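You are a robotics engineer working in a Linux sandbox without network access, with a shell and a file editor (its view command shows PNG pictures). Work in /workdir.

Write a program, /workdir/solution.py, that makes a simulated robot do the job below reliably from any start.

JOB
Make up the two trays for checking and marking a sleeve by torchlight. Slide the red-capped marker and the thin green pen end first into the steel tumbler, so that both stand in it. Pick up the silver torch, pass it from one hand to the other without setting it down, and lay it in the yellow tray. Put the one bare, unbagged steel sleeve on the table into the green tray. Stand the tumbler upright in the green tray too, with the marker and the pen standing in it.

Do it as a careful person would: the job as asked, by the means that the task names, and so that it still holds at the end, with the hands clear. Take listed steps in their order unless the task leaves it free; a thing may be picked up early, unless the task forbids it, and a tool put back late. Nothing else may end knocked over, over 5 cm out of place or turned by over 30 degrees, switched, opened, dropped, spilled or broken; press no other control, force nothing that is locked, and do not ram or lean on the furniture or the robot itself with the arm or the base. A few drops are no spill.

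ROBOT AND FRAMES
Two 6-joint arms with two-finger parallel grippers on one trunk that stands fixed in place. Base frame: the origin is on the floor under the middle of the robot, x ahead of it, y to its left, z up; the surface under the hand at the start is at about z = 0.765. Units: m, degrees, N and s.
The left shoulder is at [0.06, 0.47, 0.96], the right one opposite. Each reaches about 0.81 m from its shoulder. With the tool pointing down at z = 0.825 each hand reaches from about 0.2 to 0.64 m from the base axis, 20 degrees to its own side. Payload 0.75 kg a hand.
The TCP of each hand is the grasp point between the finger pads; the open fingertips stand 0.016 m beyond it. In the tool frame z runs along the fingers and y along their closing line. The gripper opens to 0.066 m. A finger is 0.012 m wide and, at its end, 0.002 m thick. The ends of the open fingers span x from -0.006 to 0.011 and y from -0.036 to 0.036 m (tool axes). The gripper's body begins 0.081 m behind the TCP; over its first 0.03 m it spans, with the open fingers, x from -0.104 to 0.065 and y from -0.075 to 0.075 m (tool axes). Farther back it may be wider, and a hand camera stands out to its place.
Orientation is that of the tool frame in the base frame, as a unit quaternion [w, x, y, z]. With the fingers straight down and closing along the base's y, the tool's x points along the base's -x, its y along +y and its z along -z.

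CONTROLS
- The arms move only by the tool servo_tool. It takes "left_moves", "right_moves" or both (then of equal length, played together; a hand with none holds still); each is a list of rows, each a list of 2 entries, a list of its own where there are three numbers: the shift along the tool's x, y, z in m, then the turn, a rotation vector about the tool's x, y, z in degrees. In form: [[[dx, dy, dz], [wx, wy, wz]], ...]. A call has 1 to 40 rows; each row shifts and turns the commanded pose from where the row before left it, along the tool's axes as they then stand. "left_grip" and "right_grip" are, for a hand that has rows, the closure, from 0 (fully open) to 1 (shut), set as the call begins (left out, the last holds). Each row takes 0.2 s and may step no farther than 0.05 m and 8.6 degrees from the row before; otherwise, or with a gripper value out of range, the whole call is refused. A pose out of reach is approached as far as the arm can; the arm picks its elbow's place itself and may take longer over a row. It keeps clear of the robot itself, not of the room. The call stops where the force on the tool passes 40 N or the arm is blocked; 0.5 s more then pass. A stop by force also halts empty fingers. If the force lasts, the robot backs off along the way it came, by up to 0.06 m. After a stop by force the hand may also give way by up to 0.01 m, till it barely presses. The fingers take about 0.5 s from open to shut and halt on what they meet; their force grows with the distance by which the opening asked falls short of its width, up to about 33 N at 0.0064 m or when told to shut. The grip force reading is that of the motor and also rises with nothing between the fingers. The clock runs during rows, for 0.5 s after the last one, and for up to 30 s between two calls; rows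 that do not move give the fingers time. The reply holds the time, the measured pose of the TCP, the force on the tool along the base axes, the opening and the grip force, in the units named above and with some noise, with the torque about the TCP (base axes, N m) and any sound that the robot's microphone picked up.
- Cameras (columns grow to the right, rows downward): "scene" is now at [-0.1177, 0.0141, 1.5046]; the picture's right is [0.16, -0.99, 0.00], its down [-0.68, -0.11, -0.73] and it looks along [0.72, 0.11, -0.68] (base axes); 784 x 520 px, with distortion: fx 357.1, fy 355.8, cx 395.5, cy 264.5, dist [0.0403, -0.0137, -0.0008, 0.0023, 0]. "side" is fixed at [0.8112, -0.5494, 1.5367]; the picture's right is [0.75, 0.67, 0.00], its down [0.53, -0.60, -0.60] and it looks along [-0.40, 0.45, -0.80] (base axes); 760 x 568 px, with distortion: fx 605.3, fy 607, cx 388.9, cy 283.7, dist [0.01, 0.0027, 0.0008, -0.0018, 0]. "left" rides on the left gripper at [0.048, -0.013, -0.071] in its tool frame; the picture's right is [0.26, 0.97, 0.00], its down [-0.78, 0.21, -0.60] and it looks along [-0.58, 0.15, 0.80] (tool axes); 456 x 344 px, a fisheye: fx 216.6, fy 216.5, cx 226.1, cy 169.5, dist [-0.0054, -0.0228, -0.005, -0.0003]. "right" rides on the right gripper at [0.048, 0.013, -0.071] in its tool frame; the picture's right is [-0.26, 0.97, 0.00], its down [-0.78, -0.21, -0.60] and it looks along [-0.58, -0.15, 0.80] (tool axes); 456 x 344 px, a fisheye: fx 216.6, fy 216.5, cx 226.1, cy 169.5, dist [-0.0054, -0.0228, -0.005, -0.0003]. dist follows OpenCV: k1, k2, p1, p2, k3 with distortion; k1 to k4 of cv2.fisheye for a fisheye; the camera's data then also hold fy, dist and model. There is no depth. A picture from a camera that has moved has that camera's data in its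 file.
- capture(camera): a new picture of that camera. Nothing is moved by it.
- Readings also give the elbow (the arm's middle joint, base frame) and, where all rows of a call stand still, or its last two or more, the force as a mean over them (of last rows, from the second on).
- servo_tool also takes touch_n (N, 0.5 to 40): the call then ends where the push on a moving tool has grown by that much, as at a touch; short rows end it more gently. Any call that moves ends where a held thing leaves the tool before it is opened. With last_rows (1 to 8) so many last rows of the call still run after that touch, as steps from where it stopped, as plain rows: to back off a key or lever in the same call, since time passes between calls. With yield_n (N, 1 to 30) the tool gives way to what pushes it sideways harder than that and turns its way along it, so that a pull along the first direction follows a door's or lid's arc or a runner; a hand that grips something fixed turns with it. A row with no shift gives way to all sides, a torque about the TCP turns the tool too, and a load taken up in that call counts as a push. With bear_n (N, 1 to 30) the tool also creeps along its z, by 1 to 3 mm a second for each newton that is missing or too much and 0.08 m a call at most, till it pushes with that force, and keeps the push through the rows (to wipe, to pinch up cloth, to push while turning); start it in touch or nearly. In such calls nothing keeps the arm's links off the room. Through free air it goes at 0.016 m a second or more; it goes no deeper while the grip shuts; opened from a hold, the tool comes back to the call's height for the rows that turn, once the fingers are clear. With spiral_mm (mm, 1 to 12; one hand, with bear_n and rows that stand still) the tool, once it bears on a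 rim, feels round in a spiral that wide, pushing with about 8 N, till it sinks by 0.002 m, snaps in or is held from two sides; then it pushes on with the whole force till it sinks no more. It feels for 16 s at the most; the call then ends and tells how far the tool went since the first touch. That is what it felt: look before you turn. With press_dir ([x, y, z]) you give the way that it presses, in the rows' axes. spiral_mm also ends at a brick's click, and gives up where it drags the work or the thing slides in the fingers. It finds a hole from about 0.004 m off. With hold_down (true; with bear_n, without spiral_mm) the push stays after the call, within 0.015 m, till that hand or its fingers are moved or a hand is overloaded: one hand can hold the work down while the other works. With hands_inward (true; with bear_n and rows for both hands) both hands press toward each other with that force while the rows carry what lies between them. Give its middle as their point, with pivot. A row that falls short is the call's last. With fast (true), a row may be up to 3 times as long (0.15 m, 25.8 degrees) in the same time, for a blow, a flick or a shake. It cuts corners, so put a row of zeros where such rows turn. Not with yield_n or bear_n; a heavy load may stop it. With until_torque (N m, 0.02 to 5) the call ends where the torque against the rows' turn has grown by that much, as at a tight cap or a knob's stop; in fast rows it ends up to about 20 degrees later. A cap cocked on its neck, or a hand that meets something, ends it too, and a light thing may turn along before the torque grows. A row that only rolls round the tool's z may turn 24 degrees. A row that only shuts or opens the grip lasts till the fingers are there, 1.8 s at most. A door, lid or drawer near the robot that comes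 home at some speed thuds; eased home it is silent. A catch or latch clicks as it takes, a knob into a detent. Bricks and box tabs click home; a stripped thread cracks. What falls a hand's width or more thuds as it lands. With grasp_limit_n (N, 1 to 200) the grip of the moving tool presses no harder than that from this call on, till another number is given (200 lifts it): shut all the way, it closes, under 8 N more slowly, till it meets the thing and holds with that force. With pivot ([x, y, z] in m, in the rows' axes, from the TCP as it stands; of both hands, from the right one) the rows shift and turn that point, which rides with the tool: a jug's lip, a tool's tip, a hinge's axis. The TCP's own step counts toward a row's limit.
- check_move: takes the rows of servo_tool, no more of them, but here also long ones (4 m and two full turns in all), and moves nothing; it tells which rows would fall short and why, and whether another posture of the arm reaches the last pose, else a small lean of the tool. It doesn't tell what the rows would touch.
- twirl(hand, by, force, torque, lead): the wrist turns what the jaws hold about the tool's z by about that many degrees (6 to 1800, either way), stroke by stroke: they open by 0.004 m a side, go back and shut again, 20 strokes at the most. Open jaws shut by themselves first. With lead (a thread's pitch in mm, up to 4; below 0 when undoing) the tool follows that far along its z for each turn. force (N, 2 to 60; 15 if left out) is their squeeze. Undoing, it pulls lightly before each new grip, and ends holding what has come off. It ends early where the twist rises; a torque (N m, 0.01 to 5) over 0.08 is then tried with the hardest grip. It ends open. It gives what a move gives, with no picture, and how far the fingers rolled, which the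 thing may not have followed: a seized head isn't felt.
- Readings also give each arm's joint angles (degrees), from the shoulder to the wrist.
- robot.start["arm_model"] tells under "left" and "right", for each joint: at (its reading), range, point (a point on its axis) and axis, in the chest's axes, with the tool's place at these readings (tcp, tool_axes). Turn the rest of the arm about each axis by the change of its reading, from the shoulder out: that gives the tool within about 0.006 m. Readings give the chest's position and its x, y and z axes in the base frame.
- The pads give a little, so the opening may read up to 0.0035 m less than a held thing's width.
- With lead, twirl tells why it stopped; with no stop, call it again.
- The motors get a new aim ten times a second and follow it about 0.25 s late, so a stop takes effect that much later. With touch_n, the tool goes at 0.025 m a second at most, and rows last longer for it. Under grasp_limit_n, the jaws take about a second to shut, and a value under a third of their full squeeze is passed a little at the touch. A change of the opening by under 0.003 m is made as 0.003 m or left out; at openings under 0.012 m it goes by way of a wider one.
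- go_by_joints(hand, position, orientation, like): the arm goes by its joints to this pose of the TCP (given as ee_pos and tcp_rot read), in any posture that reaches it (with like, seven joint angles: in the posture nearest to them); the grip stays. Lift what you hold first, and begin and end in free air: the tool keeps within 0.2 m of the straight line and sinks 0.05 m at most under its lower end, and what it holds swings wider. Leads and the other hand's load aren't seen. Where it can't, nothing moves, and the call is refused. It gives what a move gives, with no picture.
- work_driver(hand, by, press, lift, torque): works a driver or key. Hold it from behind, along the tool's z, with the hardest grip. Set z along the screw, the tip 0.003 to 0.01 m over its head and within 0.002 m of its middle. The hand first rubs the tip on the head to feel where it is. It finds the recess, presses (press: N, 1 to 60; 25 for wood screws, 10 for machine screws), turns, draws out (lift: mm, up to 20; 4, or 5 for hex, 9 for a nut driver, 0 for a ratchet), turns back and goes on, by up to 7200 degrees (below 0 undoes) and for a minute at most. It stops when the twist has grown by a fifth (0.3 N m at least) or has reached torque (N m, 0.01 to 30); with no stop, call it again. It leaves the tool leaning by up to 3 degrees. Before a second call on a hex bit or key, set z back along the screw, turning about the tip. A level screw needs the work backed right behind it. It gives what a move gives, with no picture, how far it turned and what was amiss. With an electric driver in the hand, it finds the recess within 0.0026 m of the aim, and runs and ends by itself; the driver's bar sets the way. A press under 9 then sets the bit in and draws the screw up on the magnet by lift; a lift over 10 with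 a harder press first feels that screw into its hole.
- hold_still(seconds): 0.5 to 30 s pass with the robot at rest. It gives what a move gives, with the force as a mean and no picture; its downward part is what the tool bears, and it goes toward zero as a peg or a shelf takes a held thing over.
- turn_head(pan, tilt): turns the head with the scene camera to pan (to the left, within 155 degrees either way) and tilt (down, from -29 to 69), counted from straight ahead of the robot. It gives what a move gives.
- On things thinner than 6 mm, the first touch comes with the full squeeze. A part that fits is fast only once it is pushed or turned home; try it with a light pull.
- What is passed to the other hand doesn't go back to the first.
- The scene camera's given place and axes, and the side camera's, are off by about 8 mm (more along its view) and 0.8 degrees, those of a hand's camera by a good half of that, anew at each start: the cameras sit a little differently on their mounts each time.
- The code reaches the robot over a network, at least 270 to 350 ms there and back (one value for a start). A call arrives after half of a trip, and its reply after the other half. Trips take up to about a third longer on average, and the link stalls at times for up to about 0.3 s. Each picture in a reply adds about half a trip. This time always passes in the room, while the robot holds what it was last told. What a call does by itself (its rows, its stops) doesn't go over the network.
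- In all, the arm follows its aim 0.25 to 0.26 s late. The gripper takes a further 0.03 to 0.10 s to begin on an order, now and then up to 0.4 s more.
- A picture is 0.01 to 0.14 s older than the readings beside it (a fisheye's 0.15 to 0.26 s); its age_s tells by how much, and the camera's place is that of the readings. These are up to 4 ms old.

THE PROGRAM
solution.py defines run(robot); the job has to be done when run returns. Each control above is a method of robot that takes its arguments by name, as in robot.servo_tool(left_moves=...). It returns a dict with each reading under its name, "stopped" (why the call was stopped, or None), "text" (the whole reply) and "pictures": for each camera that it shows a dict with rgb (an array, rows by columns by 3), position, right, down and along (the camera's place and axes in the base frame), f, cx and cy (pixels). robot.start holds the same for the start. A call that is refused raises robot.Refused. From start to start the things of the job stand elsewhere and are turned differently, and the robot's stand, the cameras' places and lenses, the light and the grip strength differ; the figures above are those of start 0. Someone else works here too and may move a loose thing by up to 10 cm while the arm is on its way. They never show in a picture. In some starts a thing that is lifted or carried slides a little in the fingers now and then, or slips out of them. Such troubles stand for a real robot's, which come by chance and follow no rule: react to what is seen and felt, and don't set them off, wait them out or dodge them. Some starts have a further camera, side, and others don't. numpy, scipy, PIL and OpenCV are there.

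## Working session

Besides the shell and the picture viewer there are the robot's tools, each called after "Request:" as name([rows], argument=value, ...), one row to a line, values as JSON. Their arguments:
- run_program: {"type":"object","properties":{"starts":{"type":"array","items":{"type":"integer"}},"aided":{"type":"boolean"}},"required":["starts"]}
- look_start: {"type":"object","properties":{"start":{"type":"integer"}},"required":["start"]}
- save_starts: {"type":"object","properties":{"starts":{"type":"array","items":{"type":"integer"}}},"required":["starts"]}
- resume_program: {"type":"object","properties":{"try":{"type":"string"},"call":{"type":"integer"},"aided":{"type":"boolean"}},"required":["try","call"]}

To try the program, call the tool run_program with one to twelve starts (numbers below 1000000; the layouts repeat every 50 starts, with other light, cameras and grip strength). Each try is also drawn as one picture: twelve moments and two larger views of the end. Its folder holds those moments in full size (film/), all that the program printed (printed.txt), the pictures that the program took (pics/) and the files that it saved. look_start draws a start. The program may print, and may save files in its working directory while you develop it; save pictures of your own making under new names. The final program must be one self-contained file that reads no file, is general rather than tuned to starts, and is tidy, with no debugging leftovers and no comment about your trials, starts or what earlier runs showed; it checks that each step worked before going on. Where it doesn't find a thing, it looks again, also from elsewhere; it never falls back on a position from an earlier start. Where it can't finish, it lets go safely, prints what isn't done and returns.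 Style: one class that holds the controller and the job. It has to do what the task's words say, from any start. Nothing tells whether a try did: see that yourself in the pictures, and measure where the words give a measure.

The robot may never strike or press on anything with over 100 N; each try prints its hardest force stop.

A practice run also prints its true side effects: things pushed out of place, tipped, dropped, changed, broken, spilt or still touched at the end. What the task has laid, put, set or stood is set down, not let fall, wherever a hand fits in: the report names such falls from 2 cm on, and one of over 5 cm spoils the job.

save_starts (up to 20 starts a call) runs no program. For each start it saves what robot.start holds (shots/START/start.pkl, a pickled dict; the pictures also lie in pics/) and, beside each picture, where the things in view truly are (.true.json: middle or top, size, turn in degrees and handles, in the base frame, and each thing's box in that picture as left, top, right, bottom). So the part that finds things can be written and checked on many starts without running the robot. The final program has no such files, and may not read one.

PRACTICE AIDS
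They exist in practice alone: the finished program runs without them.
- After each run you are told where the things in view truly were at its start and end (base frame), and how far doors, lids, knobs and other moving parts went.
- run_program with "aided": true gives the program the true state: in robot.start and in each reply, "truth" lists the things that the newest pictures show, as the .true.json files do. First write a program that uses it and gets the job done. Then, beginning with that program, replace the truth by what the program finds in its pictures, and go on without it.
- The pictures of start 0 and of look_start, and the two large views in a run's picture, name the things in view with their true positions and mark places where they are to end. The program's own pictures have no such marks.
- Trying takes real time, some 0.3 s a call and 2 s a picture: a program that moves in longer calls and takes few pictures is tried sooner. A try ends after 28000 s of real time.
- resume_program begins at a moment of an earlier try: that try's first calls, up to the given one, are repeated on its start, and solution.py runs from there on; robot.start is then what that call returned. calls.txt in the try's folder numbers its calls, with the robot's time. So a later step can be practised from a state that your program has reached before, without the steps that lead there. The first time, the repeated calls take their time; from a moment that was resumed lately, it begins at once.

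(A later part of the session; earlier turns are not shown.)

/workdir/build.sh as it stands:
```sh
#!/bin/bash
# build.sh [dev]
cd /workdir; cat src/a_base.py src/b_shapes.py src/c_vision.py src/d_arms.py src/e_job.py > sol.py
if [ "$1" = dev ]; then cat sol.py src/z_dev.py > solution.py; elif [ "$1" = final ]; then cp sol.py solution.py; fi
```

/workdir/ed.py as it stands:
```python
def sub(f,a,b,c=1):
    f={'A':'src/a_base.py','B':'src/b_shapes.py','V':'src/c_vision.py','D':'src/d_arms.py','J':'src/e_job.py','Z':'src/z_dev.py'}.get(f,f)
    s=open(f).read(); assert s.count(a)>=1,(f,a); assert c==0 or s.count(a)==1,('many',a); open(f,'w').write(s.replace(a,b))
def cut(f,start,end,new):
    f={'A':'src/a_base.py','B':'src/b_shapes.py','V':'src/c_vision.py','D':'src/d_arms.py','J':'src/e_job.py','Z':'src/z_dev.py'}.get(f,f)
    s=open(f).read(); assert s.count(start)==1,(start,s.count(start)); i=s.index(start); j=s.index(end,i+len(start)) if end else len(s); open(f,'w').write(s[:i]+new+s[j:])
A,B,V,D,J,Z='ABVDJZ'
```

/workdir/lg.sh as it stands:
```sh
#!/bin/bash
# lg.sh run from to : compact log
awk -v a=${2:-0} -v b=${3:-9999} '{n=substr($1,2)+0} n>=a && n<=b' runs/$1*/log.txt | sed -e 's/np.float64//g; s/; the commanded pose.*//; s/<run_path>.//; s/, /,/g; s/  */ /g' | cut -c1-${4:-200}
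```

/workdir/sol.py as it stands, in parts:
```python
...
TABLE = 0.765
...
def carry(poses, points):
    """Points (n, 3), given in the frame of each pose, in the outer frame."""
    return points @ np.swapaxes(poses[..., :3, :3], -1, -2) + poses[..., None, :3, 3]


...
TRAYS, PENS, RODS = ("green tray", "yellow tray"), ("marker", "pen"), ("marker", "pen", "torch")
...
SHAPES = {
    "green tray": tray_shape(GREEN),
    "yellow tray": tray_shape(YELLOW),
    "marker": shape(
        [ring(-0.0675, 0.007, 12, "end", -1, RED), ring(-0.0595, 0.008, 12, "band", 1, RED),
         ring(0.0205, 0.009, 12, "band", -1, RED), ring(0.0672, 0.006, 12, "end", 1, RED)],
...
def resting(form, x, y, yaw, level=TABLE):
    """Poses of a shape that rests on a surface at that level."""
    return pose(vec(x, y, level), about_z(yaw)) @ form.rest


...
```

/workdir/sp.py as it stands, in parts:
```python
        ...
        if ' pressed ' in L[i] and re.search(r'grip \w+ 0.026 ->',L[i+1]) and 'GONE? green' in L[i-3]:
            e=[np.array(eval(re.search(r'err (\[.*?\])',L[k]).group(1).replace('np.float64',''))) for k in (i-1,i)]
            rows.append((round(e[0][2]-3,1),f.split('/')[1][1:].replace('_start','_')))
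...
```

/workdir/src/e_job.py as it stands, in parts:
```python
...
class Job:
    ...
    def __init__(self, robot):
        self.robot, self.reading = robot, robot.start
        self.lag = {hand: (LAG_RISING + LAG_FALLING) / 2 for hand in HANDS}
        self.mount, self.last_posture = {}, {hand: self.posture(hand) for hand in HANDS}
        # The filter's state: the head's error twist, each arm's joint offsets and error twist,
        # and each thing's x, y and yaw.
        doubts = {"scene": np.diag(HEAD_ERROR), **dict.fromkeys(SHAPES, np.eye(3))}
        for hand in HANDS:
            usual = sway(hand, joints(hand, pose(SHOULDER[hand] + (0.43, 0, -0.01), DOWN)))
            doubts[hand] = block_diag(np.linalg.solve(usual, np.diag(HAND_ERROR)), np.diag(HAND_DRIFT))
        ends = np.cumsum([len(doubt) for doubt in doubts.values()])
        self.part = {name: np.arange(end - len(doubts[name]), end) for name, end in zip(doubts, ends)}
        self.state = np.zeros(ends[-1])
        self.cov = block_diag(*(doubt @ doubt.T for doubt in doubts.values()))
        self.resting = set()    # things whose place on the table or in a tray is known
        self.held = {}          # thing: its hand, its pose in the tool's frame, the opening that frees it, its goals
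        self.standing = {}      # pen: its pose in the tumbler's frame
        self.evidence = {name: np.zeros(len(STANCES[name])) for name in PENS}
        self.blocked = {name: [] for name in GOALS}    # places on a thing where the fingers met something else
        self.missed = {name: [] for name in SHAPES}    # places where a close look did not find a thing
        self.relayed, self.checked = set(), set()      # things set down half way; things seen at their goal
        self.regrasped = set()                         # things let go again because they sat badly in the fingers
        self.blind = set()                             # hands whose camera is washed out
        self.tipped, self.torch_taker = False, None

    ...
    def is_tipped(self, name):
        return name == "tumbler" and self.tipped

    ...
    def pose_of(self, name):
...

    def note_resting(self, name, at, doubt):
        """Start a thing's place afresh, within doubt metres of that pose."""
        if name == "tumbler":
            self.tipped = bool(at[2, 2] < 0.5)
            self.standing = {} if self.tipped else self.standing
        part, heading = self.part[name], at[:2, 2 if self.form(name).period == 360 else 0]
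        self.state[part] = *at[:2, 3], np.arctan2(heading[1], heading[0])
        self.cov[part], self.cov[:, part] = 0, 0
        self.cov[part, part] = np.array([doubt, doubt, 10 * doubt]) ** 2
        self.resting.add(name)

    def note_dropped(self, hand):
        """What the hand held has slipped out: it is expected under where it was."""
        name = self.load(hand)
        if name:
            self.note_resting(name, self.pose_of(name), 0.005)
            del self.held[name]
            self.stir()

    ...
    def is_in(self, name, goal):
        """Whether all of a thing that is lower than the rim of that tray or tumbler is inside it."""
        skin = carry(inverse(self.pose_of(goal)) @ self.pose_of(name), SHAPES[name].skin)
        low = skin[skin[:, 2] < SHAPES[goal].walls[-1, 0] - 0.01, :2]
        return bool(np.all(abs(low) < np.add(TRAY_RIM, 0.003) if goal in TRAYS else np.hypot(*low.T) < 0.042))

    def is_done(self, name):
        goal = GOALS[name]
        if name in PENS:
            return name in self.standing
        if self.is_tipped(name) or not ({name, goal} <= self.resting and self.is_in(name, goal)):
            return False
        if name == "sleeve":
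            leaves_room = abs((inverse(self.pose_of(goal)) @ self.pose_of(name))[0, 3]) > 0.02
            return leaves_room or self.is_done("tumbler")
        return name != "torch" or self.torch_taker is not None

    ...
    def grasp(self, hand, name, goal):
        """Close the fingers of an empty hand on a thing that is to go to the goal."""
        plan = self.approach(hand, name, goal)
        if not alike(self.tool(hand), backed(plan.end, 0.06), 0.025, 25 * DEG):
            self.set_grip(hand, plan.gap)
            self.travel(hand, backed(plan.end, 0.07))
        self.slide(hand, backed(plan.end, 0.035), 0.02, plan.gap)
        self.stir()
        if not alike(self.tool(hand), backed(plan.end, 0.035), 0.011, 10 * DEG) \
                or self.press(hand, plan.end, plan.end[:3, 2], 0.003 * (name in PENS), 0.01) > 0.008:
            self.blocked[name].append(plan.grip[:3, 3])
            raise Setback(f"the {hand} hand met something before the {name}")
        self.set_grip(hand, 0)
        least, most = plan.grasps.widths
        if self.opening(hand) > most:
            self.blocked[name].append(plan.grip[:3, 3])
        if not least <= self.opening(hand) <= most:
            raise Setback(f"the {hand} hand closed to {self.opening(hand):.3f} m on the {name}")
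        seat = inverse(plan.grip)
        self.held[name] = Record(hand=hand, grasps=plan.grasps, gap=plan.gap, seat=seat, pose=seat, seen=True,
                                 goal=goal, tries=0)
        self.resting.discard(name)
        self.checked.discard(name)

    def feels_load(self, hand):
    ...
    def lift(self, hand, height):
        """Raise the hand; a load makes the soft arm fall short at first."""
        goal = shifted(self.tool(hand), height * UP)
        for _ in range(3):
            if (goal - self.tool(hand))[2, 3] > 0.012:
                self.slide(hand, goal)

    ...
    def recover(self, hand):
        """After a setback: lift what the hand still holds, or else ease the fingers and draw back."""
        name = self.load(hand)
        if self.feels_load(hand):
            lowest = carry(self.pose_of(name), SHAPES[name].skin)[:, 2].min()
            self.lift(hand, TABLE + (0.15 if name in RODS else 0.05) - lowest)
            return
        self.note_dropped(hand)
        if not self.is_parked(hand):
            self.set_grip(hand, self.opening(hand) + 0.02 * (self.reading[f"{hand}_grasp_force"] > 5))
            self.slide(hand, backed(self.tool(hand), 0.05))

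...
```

```bash
cd /workdir; ls runs/030_start161; grep -n "left the tool" runs/030_start161/log.txt | cut -c1-200; cat runs/030_start161/printed.txt | tail -20
```

```text
calls.txt
film
film.png
log.txt
o004_scene.jpg
o005_scene.jpg
o007_right.jpg
o009_right.jpg
o016_right.jpg
o018_right.jpg
o020_right.jpg
o022_right.jpg
o030_scene.jpg
o031_scene.jpg
o033_left.jpg
o035_left.jpg
o042_left.jpg
o044_left.jpg
o046_left.jpg
o048_left.jpg
o055_scene.jpg
o057_left.jpg
o059_scene.jpg
o061_left.jpg
o063_left.jpg
o069_left.jpg
o071_left.jpg
o074_left.jpg
o076_right.jpg
o086_right.jpg
o088_right.jpg
o090_right.jpg
o099_scene.jpg
o100_scene.jpg
o102_left.jpg
o104_left.jpg
o109_left.jpg
o111_left.jpg
o117_scene.jpg
o118_scene.jpg
o120_left.jpg
o122_left.jpg
o128_left.jpg
o130_left.jpg
o132_left.jpg
o134_left.jpg
o138_left.jpg
o143_scene.jpg
o144_scene.jpg
pics
printed.txt
rec.pkl
solution.py
285:[112] RECOVER the left hand was stopped in row 18 (left hand): the held thing left the tool; the commanded pose is now the measured one
Setback: the left hand was stopped in row 18 (left hand): the held thing left the tool; the commanded pose is now the measured one.
Done: both trays are made up.
```

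```bash
cd /workdir; ./lg.sh 030_start161 99 120 260; sed -n 100,120p runs/030_start161/calls.txt | cut -c1-200
```

```text
[99] LOOK scene ('torch','yellow tray') d [-11.9,4.3,10.4] e [-0.2,-1.7,0.2]
[99] green tray ok [(0.89,1.0,0.9)] 
[99] yellow tray ok [(0.69,0.91,1.6)] 
[99] marker ok [] 6.39 est-true [-0.3,-2.0,-2.1] tilt 100
[99] tumbler ok [(0.6,1.0,0.4)] est-true [1.5,0.4,-0.5] tilt 0
[99] torch ok [(0.47,1.0,0.2)] est-true [2.8,-2.9,0.7] tilt 108
[99] sleeve ok [(0.55,1.0,0.4)] est-true [0.2,-1.6,0.5] tilt 0
[99] pen MISS [] 0.61 est-true [-0.3,7.9,-1.1] tilt 105
[99] ===== sleeve 716 43 257.2
[100] LOOK scene ('sleeve','green tray') d [-12.2,4.9,10.3] e [-0.3,-1.7,0.2]
[100] green tray ok [(0.89,1.0,0.9)] 
[100] yellow tray ok [(0.74,0.91,0.9)] 
[100] marker ok [] 6.39 est-true [-0.2,-2.0,-2.1] tilt 100
[100] tumbler ok [(0.59,1.0,0.4)] est-true [1.6,0.4,-0.5] tilt 0
[100] torch ok [(0.47,1.0,0.1)] est-true [3.0,-3.0,0.7] tilt 108
[100] sleeve ok [(0.54,1.0,0.4)] est-true [0.1,-1.2,0.5] tilt 0
[100] pen MISS [] 0.8 est-true [-0.3,7.9,-1.1] tilt 105
[100] plan_pick left sleeve green tray (1.33,'gap',0.034,'z',[0.0,0.0,-1.0],'x',[-0.28,0.96,0.0])
[100] plan_pick right sleeve green tray None
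[100] plan_pick left sleeve green tray (1.33,'gap',0.034,'z',[0.0,0.0,-1.0],'x',[-0.28,0.96,0.0])
[101] travel left [0.357,0.024,0.942] err [1.3,-2.0,-7.0] [-0.1,1.2,-0.2] q [-57.0,40.0,53.0,-1.0,86.0,19.0] F [-13.2,21.8,-5.0] w 0.0661 0.1
[102] LOOK left ('sleeve',) d [2.3,3.5,1.6] e [1.2,0.8,1.7]
[102] yellow tray ok [(0.85,0.85,1.9)] est-true [4.4,-2.8,0.5] tilt 0
[102] marker ok [] 2.17 est-true [-0.4,-1.4,-2.1] tilt 100
[102] tumbler ok [(0.7,0.58,1.4)] est-true [1.4,1.0,-0.5] tilt 0
[102] torch ok [(0.46,1.0,0.9)] est-true [2.5,-2.8,0.7] tilt 108
[102] sleeve ok [(0.68,1.0,1.3)] est-true [-0.9,0.4,0.5] tilt 0
[102] pen MISS [] 0.18 est-true [-0.4,8.6,-1.1] tilt 105
[102] plan_pick left sleeve green tray (0.54,'gap',0.034,'z',[0.0,0.0,-1.0],'x',[-0.28,0.96,0.0])
[103] travel left [0.356,0.026,0.857] err [-1.8,0.3,0.9] [0.2,0.2,-0.0] q [-57.0,41.0,66.0,-0.0,72.0,18.0] F [3.1,-3.0,5.4] w 0.0661 0.0
[104] LOOK left ('sleeve',) d [1.2,3.6,0.3] e [1.4,0.7,1.6]
[104] yellow tray ok [(0.75,0.82,2.3)] est-true [5.2,-2.7,0.5] tilt 0
[104] marker MISS [] est-true [-0.2,-1.5,-2.1] tilt 100
[104] torch ok [(0.37,1.0,1.6)] est-true [2.1,-3.1,0.7] tilt 108
[104] sleeve ok [(0.52,0.95,0.8)] est-true [-0.1,-1.5,0.5] tilt 0
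[104] pen MISS [] est-true [-0.2,8.5,-1.1] tilt 105
[104] plan_pick left sleeve green tray (0.41,'gap',0.034,'z',[0.0,0.0,-1.0],'x',[-0.28,0.96,0.0])
[105] slide left [0.357,0.024,0.827] err [-1.0,0.2,-0.8] [0.1,-0.2,-0.1] q [-57.0,44.0,67.0,0.0,67.0,18.0] F [-0.3,-0.7,4.4] w 0.0339 0.0
[106] slide left [0.357,0.024,0.792] err [0.5,-0.9,0.8] [-0.7,-0.0,-0.2] q [-57.0,47.0,68.0,-1.0,63.0,19.0] F [2.1,-4.2,4.7] w 0.0339 0.0
[107] pressed left [0.357,0.024,0.792] err [0.2,-0.9,-0.7] [-1.0,0.3,-0.2] q [-56.0,47.0,68.0,-1.0,62.0,20.0] F [0.6,-2.2,4.6] w 0.0339 0.0
[108] grip left 0 -> 0.0118 33.0 F [-7.9,9.0,4.9]
[109] LOOK left () d [1.3,3.6,-0.1] e [1.3,0.8,1.6]
[109] marker MISS [] est-true [-0.2,-1.5,-2.1] tilt 100
[109] sleeve ok [(0.58,0.52,1.5),(0.61,0.55,1.7)] est-true [-1.3,-0.9,1.2] tilt 0 held [4.1,28.0,24.8] axis [-0.05,-0.028,-0.998]
[109] pen MISS [] est-true [-0.2,8.5,-1.1] tilt 105
[110] slide left [0.357,0.023,0.841] err [-1.7,2.9,-10.5] [0.9,0.8,0.1] q [-56.0,44.0,66.0,-1.0,69.0,19.0] F [-0.8,-0.1,-13.6] w 0.0115 32.7
[111] LOOK left () d [1.2,3.6,0.2] e [1.3,0.8,1.6]
[111] marker MISS [] est-true [-0.2,-1.5,-2.1] tilt 100
[111] sleeve ok [(0.63,0.53,1.0),(0.63,0.53,0.7)] est-true [-2.1,-0.4,1.0] tilt 1 held [4.1,28.1,25.4] axis [-0.023,-0.023,-0.999]
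[111] pen MISS [] est-true [-0.2,8.5,-1.1] tilt 105
[112] travel left [0.535,0.219,0.85] err [1.5,-4.1,12.8] [-1.1,-0.8,-0.0] q [-28.0,41.0,65.0,-2.0,70.0,15.0] F [2.0,-1.8,0.3] w 0.0 25.9
[112] RECOVER the left hand was stopped in row 18 (left hand): the held thing left the tool
[113] grip left 0.02 -> 0.0199 0.2 F [5.3,-1.9,0.5]
[114] slide left [0.536,0.218,0.913] err [-0.4,-0.3,-4.9] [0.2,0.4,0.1] q [-28.0,39.0,61.0,-2.0,78.0,14.0] F [4.9,-2.0,-6.6] w 0.0199 0.0
[115] travel left [0.28,0.47,1.06] err [-1.5,0.8,6.3] [-0.2,-1.5,0.1] q [0.0,-28.0,116.0,-0.0,89.0,2.0] F [10.2,-2.0,4.3] w 0.0199 0.1
[116] grip left 0.066 -> 0.0658 0.0 F [8.2,-0.3,3.0]
[117] LOOK scene ('sleeve','green tray') d [-12.2,6.5,11.1] e [-0.3,-1.7,0.2]
[117] green tray ok [(0.66,0.89,7.8),(0.84,0.88,2.8),(0.83,0.88,1.2),(0.84,0.88,0.1)] 
[117] yellow tray ok [(0.74,0.9,1.0)] 
[117] marker ok [] 6.41 est-true [1.9,4.6,-5.2] tilt 100
[117] tumbler ok [(0.61,1.0,0.5)] est-true [1.7,0.9,-0.5] tilt 0
[117] torch ok [(0.47,1.0,0.6)] est-true [2.3,-3.1,0.7] tilt 108
[117] sleeve ok [(0.1,1.0,0.9),(0.36,1.0,0.4),(0.07,1.0,2.9),(0.65,1.0,0.8)] est-true [4.6,1.6,0.5] tilt 0
[117] pen MISS [] 0.08 est-true [-0.2,8.4,-1.1] tilt 105
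[117] ===== tumbler 806 52 296.7
[118] LOOK scene ('tumbler','green tray') d [-12.1,6.9,11.3] e [-0.4,-1.6,0.2]
[118] green tray ok [(0.9,0.79,0.7)] 
[118] yellow tray ok [(0.73,0.9,0.8)] 
[118] marker ok [] 6.35 est-true [1.9,4.3,-5.2] tilt 100
[118] tumbler ok [(0.61,1.0,0.5)] est-true [1.6,0.6,-0.5] tilt 0
[118] torch ok [(0.46,1.0,0.5)] est-true [2.4,-3.1,0.7] tilt 108
[118] sleeve ok [(0.69,1.0,1.2)] est-true [3.6,1.6,0.5] tilt 0
[118] pen MISS [] 0.1 est-true [-0.2,8.1,-1.1] tilt 105
[118] plan_pick left tumbler green tray (3.36,'gap',0.026,'z',[0.32,-0.18,-0.93],'x',[-0.91,0.2,-0.36])
[118] plan_pick right tumbler green tray None
[118] plan_pick left tumbler green tray (3.36,'gap',0.026,'z',[0.32,-0.18,-0.93],'x',[-0.91,0.2,-0.36])
[119] travel left [0.512,0.098,0.989] err [-0.3,-0.9,-11.2] [0.2,1.4,-0.1] q [-41.0,33.0,59.0,4.0,66.0,-27.0] F [-16.6,13.8,-3.7] w 0.0658 0.0
[120] LOOK left ('tumbler',) d [3.2,5.5,-2.9] e [0.4,0.7,1.4]
[120] green tray ok [(0.89,0.71,1.2)] est-true [3.0,1.5,0.5] tilt 0
[120] yellow tray ok [(0.81,0.97,1.0)] est-true [4.8,-3.2,0.5] tilt 0
[120] marker ok [] 10.15 est-true [-2.1,4.6,-4.7] tilt 100
[120] tumbler ok [(0.49,1.0,0.8)] est-true [1.4,2.0,-0.5] tilt 0
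[120] torch ok [(0.45,1.0,1.0)] est-true [2.5,-3.4,0.7] tilt 108
[120] sleeve ok [(0.87,0.79,2.2)] est-true [3.3,1.6,0.5] tilt 0
[120] pen ok [] 2.96 est-true [-3.1,7.8,0.8] tilt 105
[120] plan_pick left tumbler green tray (2.41,'gap',0.026,'z',[0.32,-0.18,-0.93],'x',[-0.91,0.2,-0.36])
100 259.4 s capture
101 266.7 s servo_tool
102 267.0 s capture
103 270.2 s servo_tool
104 270.5 s capture
105 273.0 s servo_tool
106 275.2 s servo_tool
107 276.7 s servo_tool
108 277.9 s servo_tool
109 278.2 s capture
110 281.5 s servo_tool
111 281.8 s capture
112 287.4 s servo_tool
113 288.6 s servo_tool
114 291.0 s servo_tool
115 295.5 s servo_tool
116 296.7 s servo_tool
117 297.0 s capture
118 301.5 s capture
119 308.2 s servo_tool
120 308.5 s capture
```

```bash
cd /workdir; cat src/d_arms.py; cat src/z_dev.py
```

```text
# -------------------------------------------------------------------- arms
# Joints count as on the right arm. Costs are pure numbers: 0 is easy, 1 a little awkward.

AWKWARD, IMPOSSIBLE = 13.0, 30.0
SHOULDER = {"left": np.array([0.06, 0.47, 0.96]), "right": np.array([0.06, -0.47, 0.96])}
UPPER_ARM, ELBOW_OFFSET, FOREARM, TOOL = 0.3059, np.arctan2(0.06, 0.3), 0.3, 0.1997
LOWEST, HIGHEST = DEG * np.array([[-120, -95, 39, -170, 10, -170], [120, 69, 152, 170, 123, 170]])
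LEEWAY = DEG * np.array([10, 8, 25, 25, 25, 25])
DOWN = np.diag([-1.0, 1.0, -1.0])
# Weight and friction leave each joint this far beyond its command, after it rose or fell.
LAG_RISING, LAG_FALLING = DEG * np.array([[-0.13, 0.35, -0.05, -0.15, -0.15, -0.2], [0.13, 2.3, 0.7, 0.18, 0.3, 0.2]])

WIDEST, PAD_X, TIP_Z = 0.066, 0.003, 0.016
# Sections of a finger: z, x from and to, y from and to beyond half the opening.
FINGER = np.array([(-0.081, -0.027, 0.031, 0.006, 0.030), (-0.052, -0.026, 0.031, 0.006, 0.030),
                   (-0.040, -0.021, 0.020, 0.005, 0.027), (-0.014, -0.0115, 0.0145, 0.003, 0.015),
                   (TIP_Z, -0.002, 0.009, 0.0, 0.003)])
FINGER_CORNERS = np.array([(np.interp(z, *FINGER[:, [0, x]].T), np.interp(z, *FINGER[:, [0, y]].T), z)
                           for z in TIP_Z - np.array([0, 6, 13, 21, 30, 39, 48, 56, 68, 82, 97]) / 1000
                           for x in (1, 2) for y in (3, 4)])
# The rail, the camera and the motor of a hand, each from one corner to the other, and points on them and the wrist.
HAND_BOXES = np.array([[(-0.022, -0.075, -0.113), (0.022, 0.075, -0.081)],
                       [(0.030, -0.024, -0.110), (0.067, 0.024, -0.067)],
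                       [(-0.104, -0.023, -0.135), (-0.022, 0.023, -0.087)]])
HAND_BODY = np.vstack([vec(*grid(*map(np.linspace, low, high, counts)))
                       for (low, high), counts in zip(HAND_BOXES, ((2, 7, 2), (2, 3, 2), (4, 2, 2)))]
                      + [0.04 * circle(6) + z * UP for z in (-0.15, -0.2, -0.24)])


def other(hand):
    return HANDS[1 - HANDS.index(hand)]


def forward(hand, angles):
    """The tool's poses at these joint angles."""
    swing, lift, bend, roll, pitch, spin = np.moveaxis(angles, -1, 0)
    upper_arm, forearm = about_z(swing) @ about_y(lift + ELBOW_OFFSET), about_z(swing) @ about_y(lift + bend)
    axes = forearm @ about_z(roll) @ about_y(pitch) @ about_z(spin)
    return pose(SHOULDER[hand] + UPPER_ARM * upper_arm[..., 2] + FOREARM * forearm[..., 2] + TOOL * axes[..., 2], axes)


def joints(hand, poses):
    """Joint angles for poses of the tool, with the elbow up; out of reach, those of a stretched arm."""
    x, y, z = np.moveaxis(poses[..., :3, 3] - TOOL * poses[..., :3, 2] - SHOULDER[hand], -1, 0)
    span = np.clip(np.sqrt(x * x + y * y + z * z), 0.05, UPPER_ARM + FOREARM - 1e-4)
    swing, slope = np.arctan2(y, x), np.arctan2(np.hypot(x, y), z)
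    lift = slope - np.arccos((UPPER_ARM ** 2 + span ** 2 - FOREARM ** 2) / (2 * UPPER_ARM * span)) - ELBOW_OFFSET
    fall = slope + np.arccos((FOREARM ** 2 + span ** 2 - UPPER_ARM ** 2) / (2 * FOREARM * span))
    wrist = about_y(-fall) @ about_z(-swing) @ poses[..., :3, :3]
    return np.stack([swing, lift, fall - lift, np.arctan2(wrist[..., 1, 2], wrist[..., 0, 2]),
                     np.arccos(np.clip(wrist[..., 2, 2], -1, 1)), np.arctan2(wrist[..., 2, 1], -wrist[..., 2, 0])], -1)


def sway(hand, angles):
    """The tool's twist for a unit turn of each joint, one column a joint."""
    at, near = forward(hand, angles), forward(hand, angles + 1e-5 * np.eye(6))
    return np.hstack([(near - at)[:, :3, 3], turn_of(near[:, :3, :3] @ at[:3, :3].T)]).T / 1e-5


def joint_cost(angles):
    """The cost of being near the ends of the joints' ranges."""
    margin = np.minimum(angles - LOWEST, HIGHEST - angles) / LEEWAY
    return (2 * np.clip(1 - margin, 0, 3) ** 2 + 8 * np.clip(1 - 4 * margin, 0, 1) + IMPOSSIBLE * (margin < 0)).sum(-1)


def pinch_cost(room, margin):
    """The cost of passing with less room than the margin."""
    return 4 * np.clip(1 - room / margin, 0, 2) ** 2 + IMPOSSIBLE * (room < -0.003)


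def finger_points(side, gap):
    return (FINGER_CORNERS + np.multiply.outer(gap, (0, 0.5, 0))[..., None, :]) * (1, side, 1)


def hand_points(gap):
    """Points on the hand, in the tool's frame, for each opening."""
    body = np.broadcast_to(HAND_BODY, np.shape(gap) + HAND_BODY.shape)
    return np.concatenate([finger_points(-1, gap), finger_points(1, gap), body], -2)


def body_distance(points):
    """About how far points, in the tool's frame, are from the body of the hand."""
    points = points[..., None, :]
    return np.maximum(HAND_BOXES[:, 0] - points, points - HAND_BOXES[:, 1]).max(-1).min(-1)


def fingers_distance(points, gap):
    """About how far points, in the tool's frame, are from the fingers and what is between them."""
    x, y, z = np.moveaxis(points, -1, 0)
    x_from, x_to, _, y_to = (np.interp(z, FINGER[:, 0], column) for column in FINGER.T[1:])
    return np.max([x_from - x, x - x_to, abs(y) - gap / 2 - y_to, z - TIP_Z], 0)


def backed(poses, by):
    """Poses of the tool drawn back along its fingers."""
    return shifted(poses, -by * poses[..., :3, 2])


def between(values, places, marks=None):
    """Rows interpolated at these places; the given rows stand at marks, or evenly from 0 to 1."""
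    marks = np.linspace(0, 1, len(values)) if marks is None else marks
    return np.stack([np.interp(places, marks, column) for column in values.T], -1)


def row_steps(poses):
    """The shifts and the turns (degrees) from each pose to the next, in its own axes."""
    steps = inverse(poses[:-1]) @ poses[1:]
    return steps[:, :3, 3], turn_of(steps[:, :3, :3]) / DEG


def cheapest(costs, dear_costs, batch=150, most=3000):
    """The index and total of the best option. dear_costs(indices) is asked only where it may matter."""
    order, best, total = np.argsort(costs)[:most], None, IMPOSSIBLE
    for first in range(0, len(order), batch):
        some = order[first:first + batch]
        some = some[costs[some] < total]
        if not len(some):
            break
        totals = costs[some] + dear_costs(some)
        if totals.min() < total:
            best, total = some[totals.argmin()], totals.min()
    return best, total


# ------------------------------------------------------------------ grasps
# A grasp is a pose of the tool in the thing's frame, with the opening before it and a cost.

# Standard deviations of a held thing's twist in the tool's axes: as it settles, and after a slip.
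ROD_PLAY = [(0.005, 0.001, 0.003, 0.015, 0.08, 0.015), (0.02, 0.001, 0.01, 0.015, 0.24, 0.015)]
SWING_PLAY = (0.006, 0.006, 0.006, 0.08, 0.2, 0.08)
WALL_PLAY = [(0.004, 0.001, 0.004, 0.04, 0.04, 0.04), (0.01, 0.002, 0.01, 0.06, 0.08, 0.06)]
# Where the torch would pass, in the tool's frame, if it swung down about the pads.
TORCH_SWING = np.vstack([radius * circle(16)[:8, [0, 2, 1]] + (0, aside, 0)
                         for radius in (0.06, 0.085, 0.11) for aside in (-0.02, 0.02)])


def grasp_set(point, axes, depth, gap, cost, widths, play=ROD_PLAY):
    """Grasps that have the point on the pads' middle line, that deep behind the fingertips.
    widths: the least and the most that the fingers read when they hold the thing and nothing else."""
    poses = pose(point, axes) @ pose(vec(-PAD_X, 0, depth - TIP_Z), np.eye(3))
    return Record(poses=poses, gap=gap + 0 * cost, cost=cost, widths=widths, play=play)


def along_axis(place, facing, tilt, roll):
    """Tool axes and points for grasps across a lying thing, at a place on its axis."""
    axes = about_z(roll) @ about_y(-np.pi / 2) @ about_z(np.pi * (facing < 0)) @ about_y(tilt) @ DOWN
    return vec(0, 0, place), axes


def pen_grasps(name, upper_end, widths, tilts=(0, 10, 18, 26), insets=(0.024,)):
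    """Near one end, best the one that is to stand up, with the fingertips at the table
    and the hand leaning away from the other end."""
    end, tilt, spare, inset = grid((-1, 1), DEG * np.array(tilts), (0.012, 0.018, 0.026), insets)
    radius, length = SHAPES[name].rest[2, 3], SHAPES[name].walls[-1, 0]
    depth = (min(radius + 0.001, 0.008) - 0.0055 * abs(np.sin(tilt))) / np.cos(tilt)
    cost = 0.4 * abs(tilt - 18 * DEG) / (10 * DEG) + 30 * (0.026 - spare) + 0.4 * (end != upper_end)
    return grasp_set(*along_axis(end * (length - inset), end, tilt, 0), depth, 2 * radius + spare, cost, widths)


def torch_grasps(places, rolls, gaps):
    """Across the shaft, best near the neck, where the torch is in balance."""
    place, facing, tilt, roll, gap = grid(places, (-1, 1), DEG * np.array([-38, -27, -14, 0, 14, 27, 38]),
                                          DEG * np.array(rolls), gaps)
    depth = (0.015 - 0.0055 * abs(np.sin(tilt))) / np.cos(tilt)
    cost = 3 * tilt ** 2 + 2 * (abs(roll) - abs(roll).min()) + 200 * (place.max() - place)
    return grasp_set(*along_axis(place, facing, tilt, roll), depth, gap, cost, (0.019, 0.034))


def wall_grasps(radius, height, depth, taper, gap, widths):
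    """One finger inside and one outside the wall, whose top is at that radius and height."""
    around, facing, tilt = grid(np.arange(24) * 15 * DEG, (-1, 1), DEG * 10.5 * np.arange(-5, 6))
    frame = pose(0 * UP, about_z(around)) @ pose((0, radius, height), about_x(-taper))
    axes = about_z(np.pi * (facing < 0)) @ about_y(tilt) @ DOWN
    cost = 5 * tilt ** 2 + 6 * (abs(tilt) > 45 * DEG)
    grasps = grasp_set(vec(0, 0, -0.3 * depth * np.cos(tilt)), axes, 0.7 * depth, gap, cost, widths, WALL_PLAY)
    grasps.poses = frame @ grasps.poses
    return grasps


def righting_grasps():
    """Across the narrow part of a tipped tumbler. To stand it up, the hand has to lean towards its mouth."""
    facing, tilt, roll = grid((-1, 1), DEG * np.array([-40, -25, 0, 20, 30, 40]), DEG * np.arange(-2, 3) * 14)
    return grasp_set(*along_axis(0.028, facing, facing * tilt, roll), 0.012, WIDEST, abs(roll), (0.048, 0.063))


GRASPS = {"marker": pen_grasps("marker", 1, (0.011, 0.024)), "pen": pen_grasps("pen", -1, (0.003, 0.016)),
          "torch": torch_grasps([0.014], (-10, 0, 10), (0.040, 0.052)),
          "sleeve": wall_grasps(0.027, 0.035, 0.024, 0.0, 0.034, (0.002, 0.022)),
          "tumbler": wall_grasps(0.0345, TUMBLER_HEIGHT, 0.030, 6 * DEG, 0.026, (0.0012, 0.010))}
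# A pen that is only moved on the table may be held anywhere along it.
SHIFTING = {**GRASPS, **{name: pen_grasps(name, 1, GRASPS[name].widths, (-18, 0, 18), np.linspace(0.024, 0.112, 5))
                         for name in PENS}}
TAKE_OVER, RIGHTING = torch_grasps((-0.016, -0.023), (-130, -112, 112, 130), [0.042]), righting_grasps()


def in_tumbler(name, foot, towards, lean, end):
    """Poses of a pen in the tumbler's frame: its lower end at foot, leaning towards that
    bearing, with its own z up (end 1) or down (end -1)."""
    axes = about_z(towards) @ about_y(lean)
    flip = np.where(np.reshape(end, (-1, 1, 1)) > 0, about_z(np.pi), about_y(np.pi))
    return pose(foot + TUMBLER_FLOOR * UP + SHAPES[name].walls[-1, 0] * axes[..., 2], axes @ flip)


def stances(name):
    """The ways in which a pen may stand in the tumbler."""
    radius = SHAPES[name].rest[2, 3]
    feet = (0.024 - radius) * np.vstack([0 * UP, circle(6) / 2, circle(12)])
    tops = (0.035 - radius) * np.vstack([0 * UP, circle(6) / 3, circle(14) * 2 / 3, circle(28)])
    foot, top, end = grid(np.arange(len(feet)), np.arange(len(tops)), (-1, 1))
    x, y, _ = (tops[top] - feet[foot]).T
    lean = np.arctan2(np.hypot(x, y), TUMBLER_HEIGHT - TUMBLER_FLOOR)
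    return in_tumbler(name, feet[foot], np.arctan2(y, x), lean, end)


STANCES, PEN_AXIS = {name: stances(name) for name in PENS}, axial(-0.068, 0.068, 12)


# ================= development tail
import pickle, time, traceback
STAGE = "all"
NAMES={'marker pen':'marker','pen':'pen','torch':'torch','bare steel sleeve':'sleeve','steel tumbler':'tumbler','green bore-ok tray':'green tray','yellow sample tray':'yellow tray'}
_fit=fit; FITS=[]
def fit(view,form,at,spread,least=.5):
    f=_fit(view,form,at,spread,least); FITS.append((form,at,f)); return f
def r1(v,k=1): return np.round(np.asarray(v,float),k).tolist()
class Spy:
    def __init__(s,robot): s._r=robot; s.n=0; s.truth={}; s.start=robot.start; s.Refused=robot.Refused
    def __getattr__(s,k):
        f=getattr(s._r,k)
        def g(**kw):
            s.n+=1; r=f(**kw)
            if k=='capture': s.truth={NAMES[t['name']]:t for t in r.get('truth') or [] if t['name'] in NAMES and 'centre' in t}
            return r
        return g
class Dev(Job):
    def __init__(s,robot):
        s.out=open('log.txt','w'); s.rec=[]; s.t0=time.time(); super().__init__(Spy(robot))
    def log(s,*a): print(f'[{s.robot.n}]',*a,*([round(time.time()-s.t0),round(time.process_time()),s.reading['time_s']] if a[0]=='=====' else []),file=s.out,flush=True)
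    def rep(s,tag,hand,goal):
        t=s.tool(hand); s.log(tag,hand,r1(goal[:3,3],3),'err',r1((t-goal)[:3,3]*1000),r1(turn_of(t[:3,:3]@goal[:3,:3].T)/DEG),'q',r1(s.posture(hand)/DEG,0),'F',s.reading[hand+'_contact_force'],'w',s.opening(hand),s.reading[hand+'_grasp_force'])
    def slide(s,hand,goal,*a,**k):
        try: return super().slide(hand,goal,*a,**k)
        finally: s.rep('slide',hand,goal)
    def travel(s,hand,goal,*a,**k):
        try: super().travel(hand,goal,*a,**k)
        finally: s.rep('travel',hand,goal)
    def press(s,hand,goal,*a):
        r=super().press(hand,goal,*a); s.rep('pressed',hand,goal); return r
    def set_grip(s,hand,gap):
        super().set_grip(hand,gap); s.log('grip',hand,round(gap,3),'->',s.opening(hand),s.reading[hand+'_grasp_force'],'F',s.reading[hand+'_contact_force'])
    def plan_pick(s,hand,name,goal):
        p=super().plan_pick(hand,name,goal); s.log('plan_pick',hand,name,goal,p and (round(float(p.cost),2),'gap',float(p.gap),'z',r1(p.end[:3,2],2),'x',r1(p.end[:3,0],2))); return p
    def attempt(s,step,*a):
        def g(*a):
            try: return step(*a)
            except Setback as e: s.log('RECOVER',e); raise
        return super().attempt(g,*a)
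    def sight_standing(s,v,n):
        e=s.evidence[n].copy(); r=super().sight_standing(v,n); s.st[n]=round(float((s.evidence[n]-np.maximum(e-e.max(),-2.5)).max()),2) if (s.evidence[n]!=e).any() else 'low'; return r
    def last_look(s,name,goal):
        if s.held[name].hand in s.blind: return True
        del FITS[:]; r=None; hand=s.held[name].hand; h0=s.held[name].pose
        try:
            r=super().last_look(name,goal); return r
        finally:
            h=s.held[name].pose; s.log('GONE?',goal,not r,round(float(s.share(s.v,goal)),2),[(round(float(f.score),2),round(float(f.strain),1)) for _,_,f in FITS],'seat moved',r1((h-h0)[:3,3]*1000),r1(turn_of(h[:3,:3]@h0[:3,:3].T)/DEG))
            cv2.imwrite(f'o{s.robot.n:03d}_{hand}.jpg',cv2.resize(s.v.lens['rgb'][...,::-1],None,fx=2,fy=2,interpolation=cv2.INTER_CUBIC))
    def has_swung(s,name):
        r=super().has_swung(name); v=s.v; at=s.pose_of(name); s.log('SWUNG?',name,r,r1(at[:3,2],2),r1(at[:3,3],3),s.robot.truth.get(name))
        im=cv2.resize(v.lens['rgb'][...,::-1],None,fx=2,fy=2,interpolation=cv2.INTER_CUBIC)
        for u in pixels(v.lens,carry(inverse(v.pose)@at,marks(v,s.form(name),at)[0])): cv2.circle(im,tuple((((u+.5)*2-.5)*8).round().astype(int).tolist()),8,(255,0,255),-1,cv2.LINE_AA,3)
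        cv2.imwrite(f'o{s.robot.n:03d}_scene.jpg',im); return r
    def take_view(s,camera):
        s.v=super().take_view(camera); return s.v
    def look(s,camera,*wanted):
        if camera in s.blind: return super().look(camera,*wanted)
        before=pickle.dumps({k:getattr(s,k) for k in('reading','state','cov','resting','held','standing','mount','last_posture','torch_taker','evidence','blocked','missed','tipped','checked','relayed','regrasped') if k!='reading' or 'pictures' not in s.reading or not s.reading['pictures']})
        del FITS[:]; s.st={}; seen=super().look(camera,*wanted); v=s.v; T=s.robot.truth
        s.rec.append(dict(n=s.robot.n,camera=camera,wanted=wanted,before=before,pic={k:x for k,x in v.lens.items() if k!='rgb'},truth=T,seen=seen,tool={h:s.tool(h) for h in HANDS},at={n:s.pose_of(n) for n in s.known()},pose=v.pose))
        e=s.state[s.part[camera]] if camera=='scene' else np.r_[(s.tool(camera)-s.read_pose(camera))[:3,3],turn_of(s.tool(camera)[:3,:3]@s.read_pose(camera)[:3,:3].T)]; s.log('LOOK',camera,wanted[:2],'d',r1(e[:3]*1000),'e',r1(e[3:]/DEG))
        im=cv2.resize(v.lens['rgb'][...,::-1],None,fx=2,fy=2,interpolation=cv2.INTER_CUBIC); m=cv2.resize(v.clear,None,fx=2,fy=2,interpolation=cv2.INTER_NEAREST)==0; im[m,0]=im[m,0]//2+50
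        for n in SHAPES:
            F=[f for form,at,f in FITS if form is SHAPES[n] or form is SHAPES[n].sought or n=='tumbler' and (form is TIPPED_TUMBLER or form is TIPPED_TUMBLER.sought)]
            if not F and n not in s.standing: continue
            txt=''
            if n in s.known():
                at=s.pose_of(n); c=carry(at,np.array([[0,0,SHAPES[n].walls[[0,-1],0].mean()]]))[0]
                if n in T: txt=f"est-true {r1((c-T[n]['centre'])*1000)} tilt {T[n].get('tilt')}"
                if n in s.held: h=s.held[n].pose; txt+=f' held {r1(h[:3,3]*1000)} axis {r1(h[:3,2],3)}'
                P=marks(v,s.form(n),at)[0]; txt+=' TIPPED'*s.is_tipped(n)
                for u in pixels(v.lens,carry(inverse(v.pose)@at,P)): cv2.circle(im,tuple((((u+.5)*2-.5)*8).round().astype(int).tolist()),8,(255,0,255) if n in seen else (0,255,255),-1,cv2.LINE_AA,3)
            s.log('    ',n,'ok' if n in seen else 'MISS',[(round(float(f.score),2),round(float(f.share),2),round(float(f.strain),1)) for f in (F if len(F)<3 else F[:1]+sorted(F[1:-1],key=lambda f:-f.score)[:2]+F[-1:])],s.st.get(n,''),txt)
        cv2.imwrite(f'o{s.robot.n:03d}_{camera}.jpg',im)
        return seen
    def advance(s,name):
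        if name!=getattr(s,'now',0): s.log('=====',name); s.now=name
        return super().advance(name)
def run(robot):
    j=Dev(robot)
    try: j.run()
    except SystemExit: pass
    except Exception: j.log(traceback.format_exc()); print(traceback.format_exc()[-700:])
    pickle.dump(j.rec,open('rec.pkl','wb')); j.log('time',j.reading['time_s'],time.time()-j.t0)
```

View /workdir/runs/030_start161/film.png

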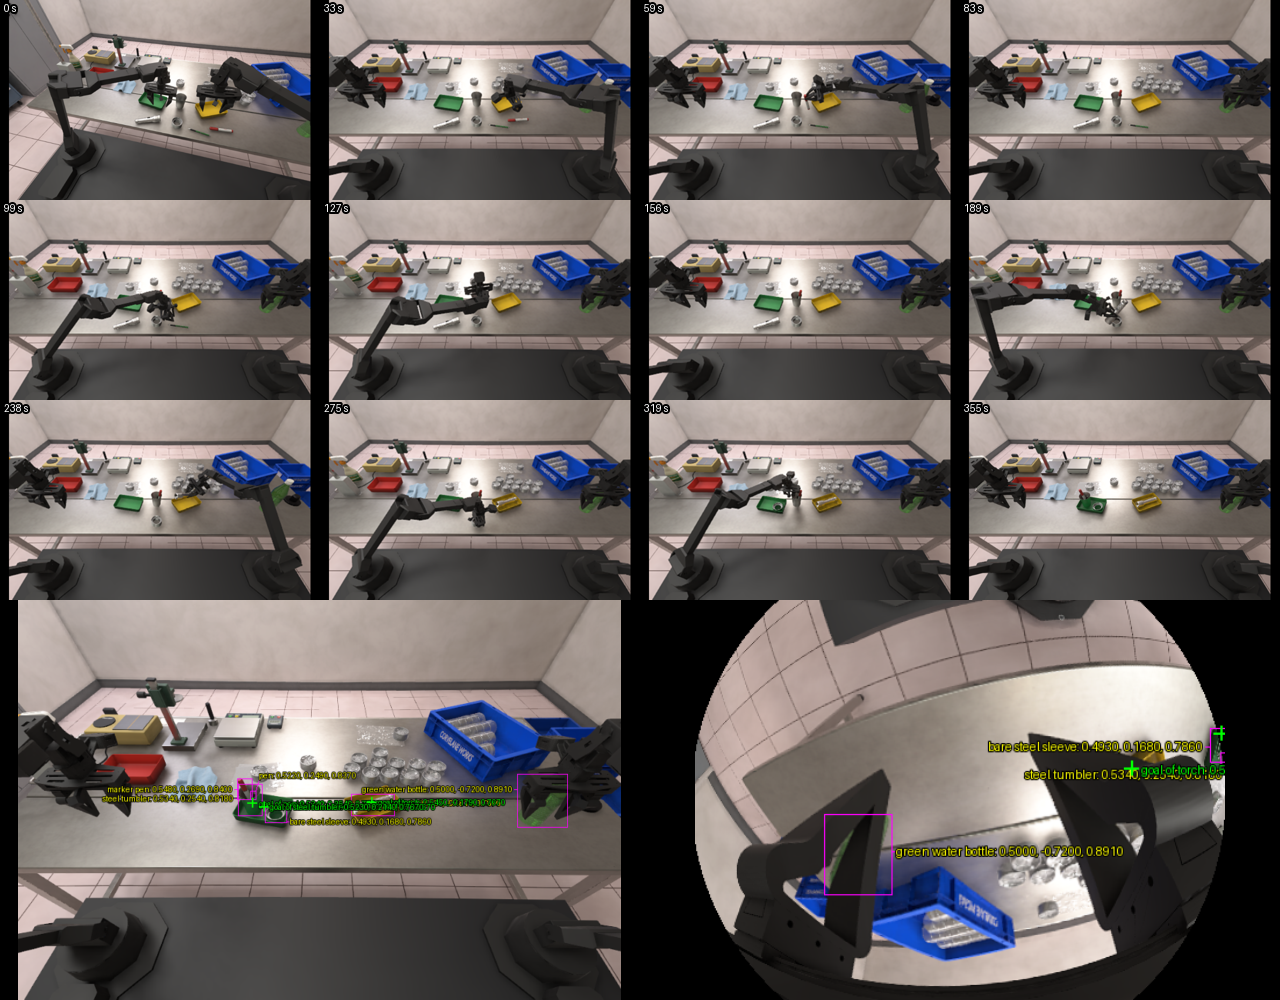

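```bash
cd /workdir; grep -h "left the tool" runs/0[12]*/log.txt runs/030*/log.txt | wc -l; for f in runs/0[23]*/log.txt; do grep -H -B1 "RECOVER.*left the tool" $f | cut -c1-150 | sed 's/np.float64//g'; done | grep -v RECOVER | head -50
```

```text
34
runs/020_start67/log.txt-[74] travel right [0.545, -0.204, 0.856] err [-3.0, 1.7, -4.8] [0.2, 0.2, 0.6] q [25.0, 38.0, 77.0, 17.0, 51.0, 114.0] F [2.0
runs/020_start73/log.txt-[15] slide right [0.338, -0.239, 0.83] err [-0.8, 1.0, 0.5] [-0.1, 0.4, 0.4] q [32.0, 13.0, 123.0, 24.0, 40.0, 90.0] F [2.7, 
--
runs/020_start73/log.txt-[129] travel left [0.536, 0.169, 0.892] err [-42.5, -85.6, -14.3] [-0.9, -1.8, -14.7] q [-44.0, 37.0, 73.0, 7.0, 49.0, -15.0]
--
runs/020_start73/log.txt-[143] slide left [0.494, 0.062, 0.844] err [0.1, 1.2, -0.2] [0.1, 0.2, 0.3] q [-45.0, 42.0, 70.0, 2.0, 46.0, 2.0] F [-8.0, 7.
runs/022_start67/log.txt-[83] slide right [0.433, -0.45, 0.851] err [1.5, -0.8, -2.6] [0.1, -0.1, -0.3] q [3.0, 16.0, 113.0, -0.0, 51.0, 8.0] F [-4.5,
runs/023_start85/log.txt-[125] travel left [0.519, 0.045, 0.913] err [-1.3, -1.2, 3.0] [-0.0, 0.5, -0.7] q [-55.0, 45.0, 57.0, 42.0, 61.0, -80.0] F [-
runs/024_start101/log.txt-[42] travel right [0.374, 0.094, 0.957] err [-10.1, -247.0, -46.2] [-68.7, 56.3, 49.1] q [53.0, 33.0, 73.0, -15.0, 93.0, -25
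--
runs/024_start101/log.txt-[56] slide right [0.361, -0.17, 0.832] err [-0.8, -1.4, -0.2] [-0.4, 0.3, 0.1] q [39.0, 19.0, 114.0, 21.0, 35.0, 125.0] F [-
runs/024_start103/log.txt-[37] slide right [0.348, -0.269, 0.832] err [0.6, -0.7, 1.7] [0.2, -0.0, -0.1] q [27.0, 11.0, 126.0, 24.0, 39.0, 94.0] F [3.
runs/024_start104/log.txt-[40] slide left [0.351, -0.076, 0.836] err [-0.1, 2.4, -3.4] [0.8, 0.6, 0.3] q [-66.0, 56.0, 45.0, 14.0, 67.0, 111.0] F [7.7
runs/024_start105/log.txt-[102] travel left [0.524, 0.249, 0.853] err [4.1, -181.4, 18.7] [-1.6, 0.4, -37.6] q [-44.0, 39.0, 73.0, 8.0, 37.0, -7.0] F 
--
runs/024_start105/log.txt-[123] travel left [0.357, 0.015, 0.847] err [-0.1, 1.3, -4.3] [0.4, 0.1, -0.2] q [-45.0, 41.0, 81.0, -46.0, 59.0, -76.0] F [
runs/025_start114/log.txt-[31] slide right [0.427, -0.139, 0.831] err [-1.1, -0.9, -5.3] [-0.4, 0.6, 0.1] q [39.0, 28.0, 99.0, 12.0, 37.0, 157.0] F [3
runs/025_start119/log.txt-[44] slide right [0.402, -0.18, 0.83] err [-1.3, -0.2, -4.9] [-0.2, 0.7, -0.1] q [46.0, 36.0, 85.0, -13.0, 72.0, -43.0] F [2
runs/026_start121/log.txt-[210] travel left [0.528, 0.083, 0.911] err [-34.9, -10.9, 1.3] [6.4, 11.1, -15.9] q [-48.0, 33.0, 77.0, 27.0, 46.0, -56.0] 
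--
runs/026_start121/log.txt-[227] slide right [0.502, 0.039, 0.843] err [-1.3, -0.7, -4.3] [-0.2, 0.3, -0.1] q [45.0, 54.0, 52.0, 19.0, 43.0, 127.0] F [
--
runs/026_start121/log.txt-[265] slide right [0.471, -0.146, 0.833] err [-1.4, -0.8, -3.9] [-0.4, 0.4, -0.2] q [33.0, 35.0, 85.0, 18.0, 49.0, 126.0] F 
runs/026_start128/log.txt-[19] travel right [0.5, -0.151, 0.956] err [-55.4, -99.3, -120.1] [8.4, 103.3, -117.7] q [22.0, 24.0, 105.0, 26.0, 46.0, 82.
runs/028_start133/log.txt-[42] travel left [0.529, 0.314, 0.953] err [-128.1, -210.5, -91.0] [44.5, -44.5, -78.6] q [-43.0, 30.0, 87.0, -13.0, 56.0, 1
runs/028_start152/log.txt-[66] slide left [0.347, -0.01, 0.829] err [-2.0, 1.7, -6.4] [0.6, 0.2, -0.3] q [-56.0, 37.0, 82.0, -13.0, 41.0, -160.0] F [5
runs/030_start161/log.txt-[112] travel left [0.535, 0.219, 0.85] err [1.5, -4.1, 12.8] [-1.1, -0.8, -0.0] q [-28.0, 41.0, 65.0, -2.0, 70.0, 15.0] F [2
runs/030_start167/log.txt-[104] slide left [0.389, 0.007, 0.842] err [-0.0, 1.3, -5.0] [0.5, 0.4, 0.4] q [-56.0, 44.0, 66.0, 3.0, 60.0, -13.0] F [3.1,
runs/030_start170/log.txt-[126] slide left [0.451, 0.014, 0.843] err [-0.3, 2.8, -6.9] [0.5, 0.5, 0.1] q [-51.0, 44.0, 67.0, 6.0, 50.0, -12.0] F [3.5,
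```

```bash
cd /workdir; cp -r src src_old8; cat > p.py <<'EOF'
from ed import *
sub(J,'''        self.blind = set()  ''','''        self.fallen = set()                            # things that lie where they fell, not where they were put
        self.blind = set()  ''')
sub(J,'''    def note_resting(self, name, at, doubt):''','''    def height(self, name):
        """How far the lowest point of a thing is above the table."""
        return carry(self.pose_of(name), SHAPES[name].skin)[:, 2].min() - TABLE

    def note_resting(self, name, at, doubt):''')
sub(J,'''        if name:
            self.note_resting(name, self.pose_of(name), 0.005)''','''        if name:
            if self.height(name) > 0.02:
                self.fallen.add(name)
            self.note_resting(name, self.pose_of(name), 0.005)''')
sub(J,'''        if self.is_tipped(name) or not ({name, goal} <= self.resting and self.is_in(name, goal)):''','''        if name in self.fallen or self.is_tipped(name) or not {name, goal} <= self.resting:
            return False
        if not self.is_in(name, goal):''')
sub(J,'''        self.resting.discard(name)
        self.checked.discard(name)
''','''        for names in (self.resting, self.checked, self.fallen):
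            names.discard(name)
''')
sub(J,'''            lowest = carry(self.pose_of(name), SHAPES[name].skin)[:, 2].min()
            self.lift(hand, TABLE + (0.15 if name in RODS else 0.05) - lowest)''','''            self.lift(hand, (0.15 if name in RODS else 0.05) - self.height(name))''')
sub(Z,"'relayed','regrasped')","'relayed','regrasped','fallen')")
EOF
python p.py; ./build.sh dev; awk 'length>120' src/[a-e]*.py; cat runs/030_start155/printed.txt | head -20; grep -n "=====\|RECOVER" runs/030_start155/log.txt | cut -c1-170 | head -30
```

```text
Not done: the pen is not seen in the tumbler.
9:[4] ===== marker 60 24 11.0
66:[30] ===== pen 286 31 94.5
264:[102] ===== torch 708 58 271.9
331:[136] ===== sleeve 908 65 355.2
370:[155] ===== tumbler 1011 68 398.3
```

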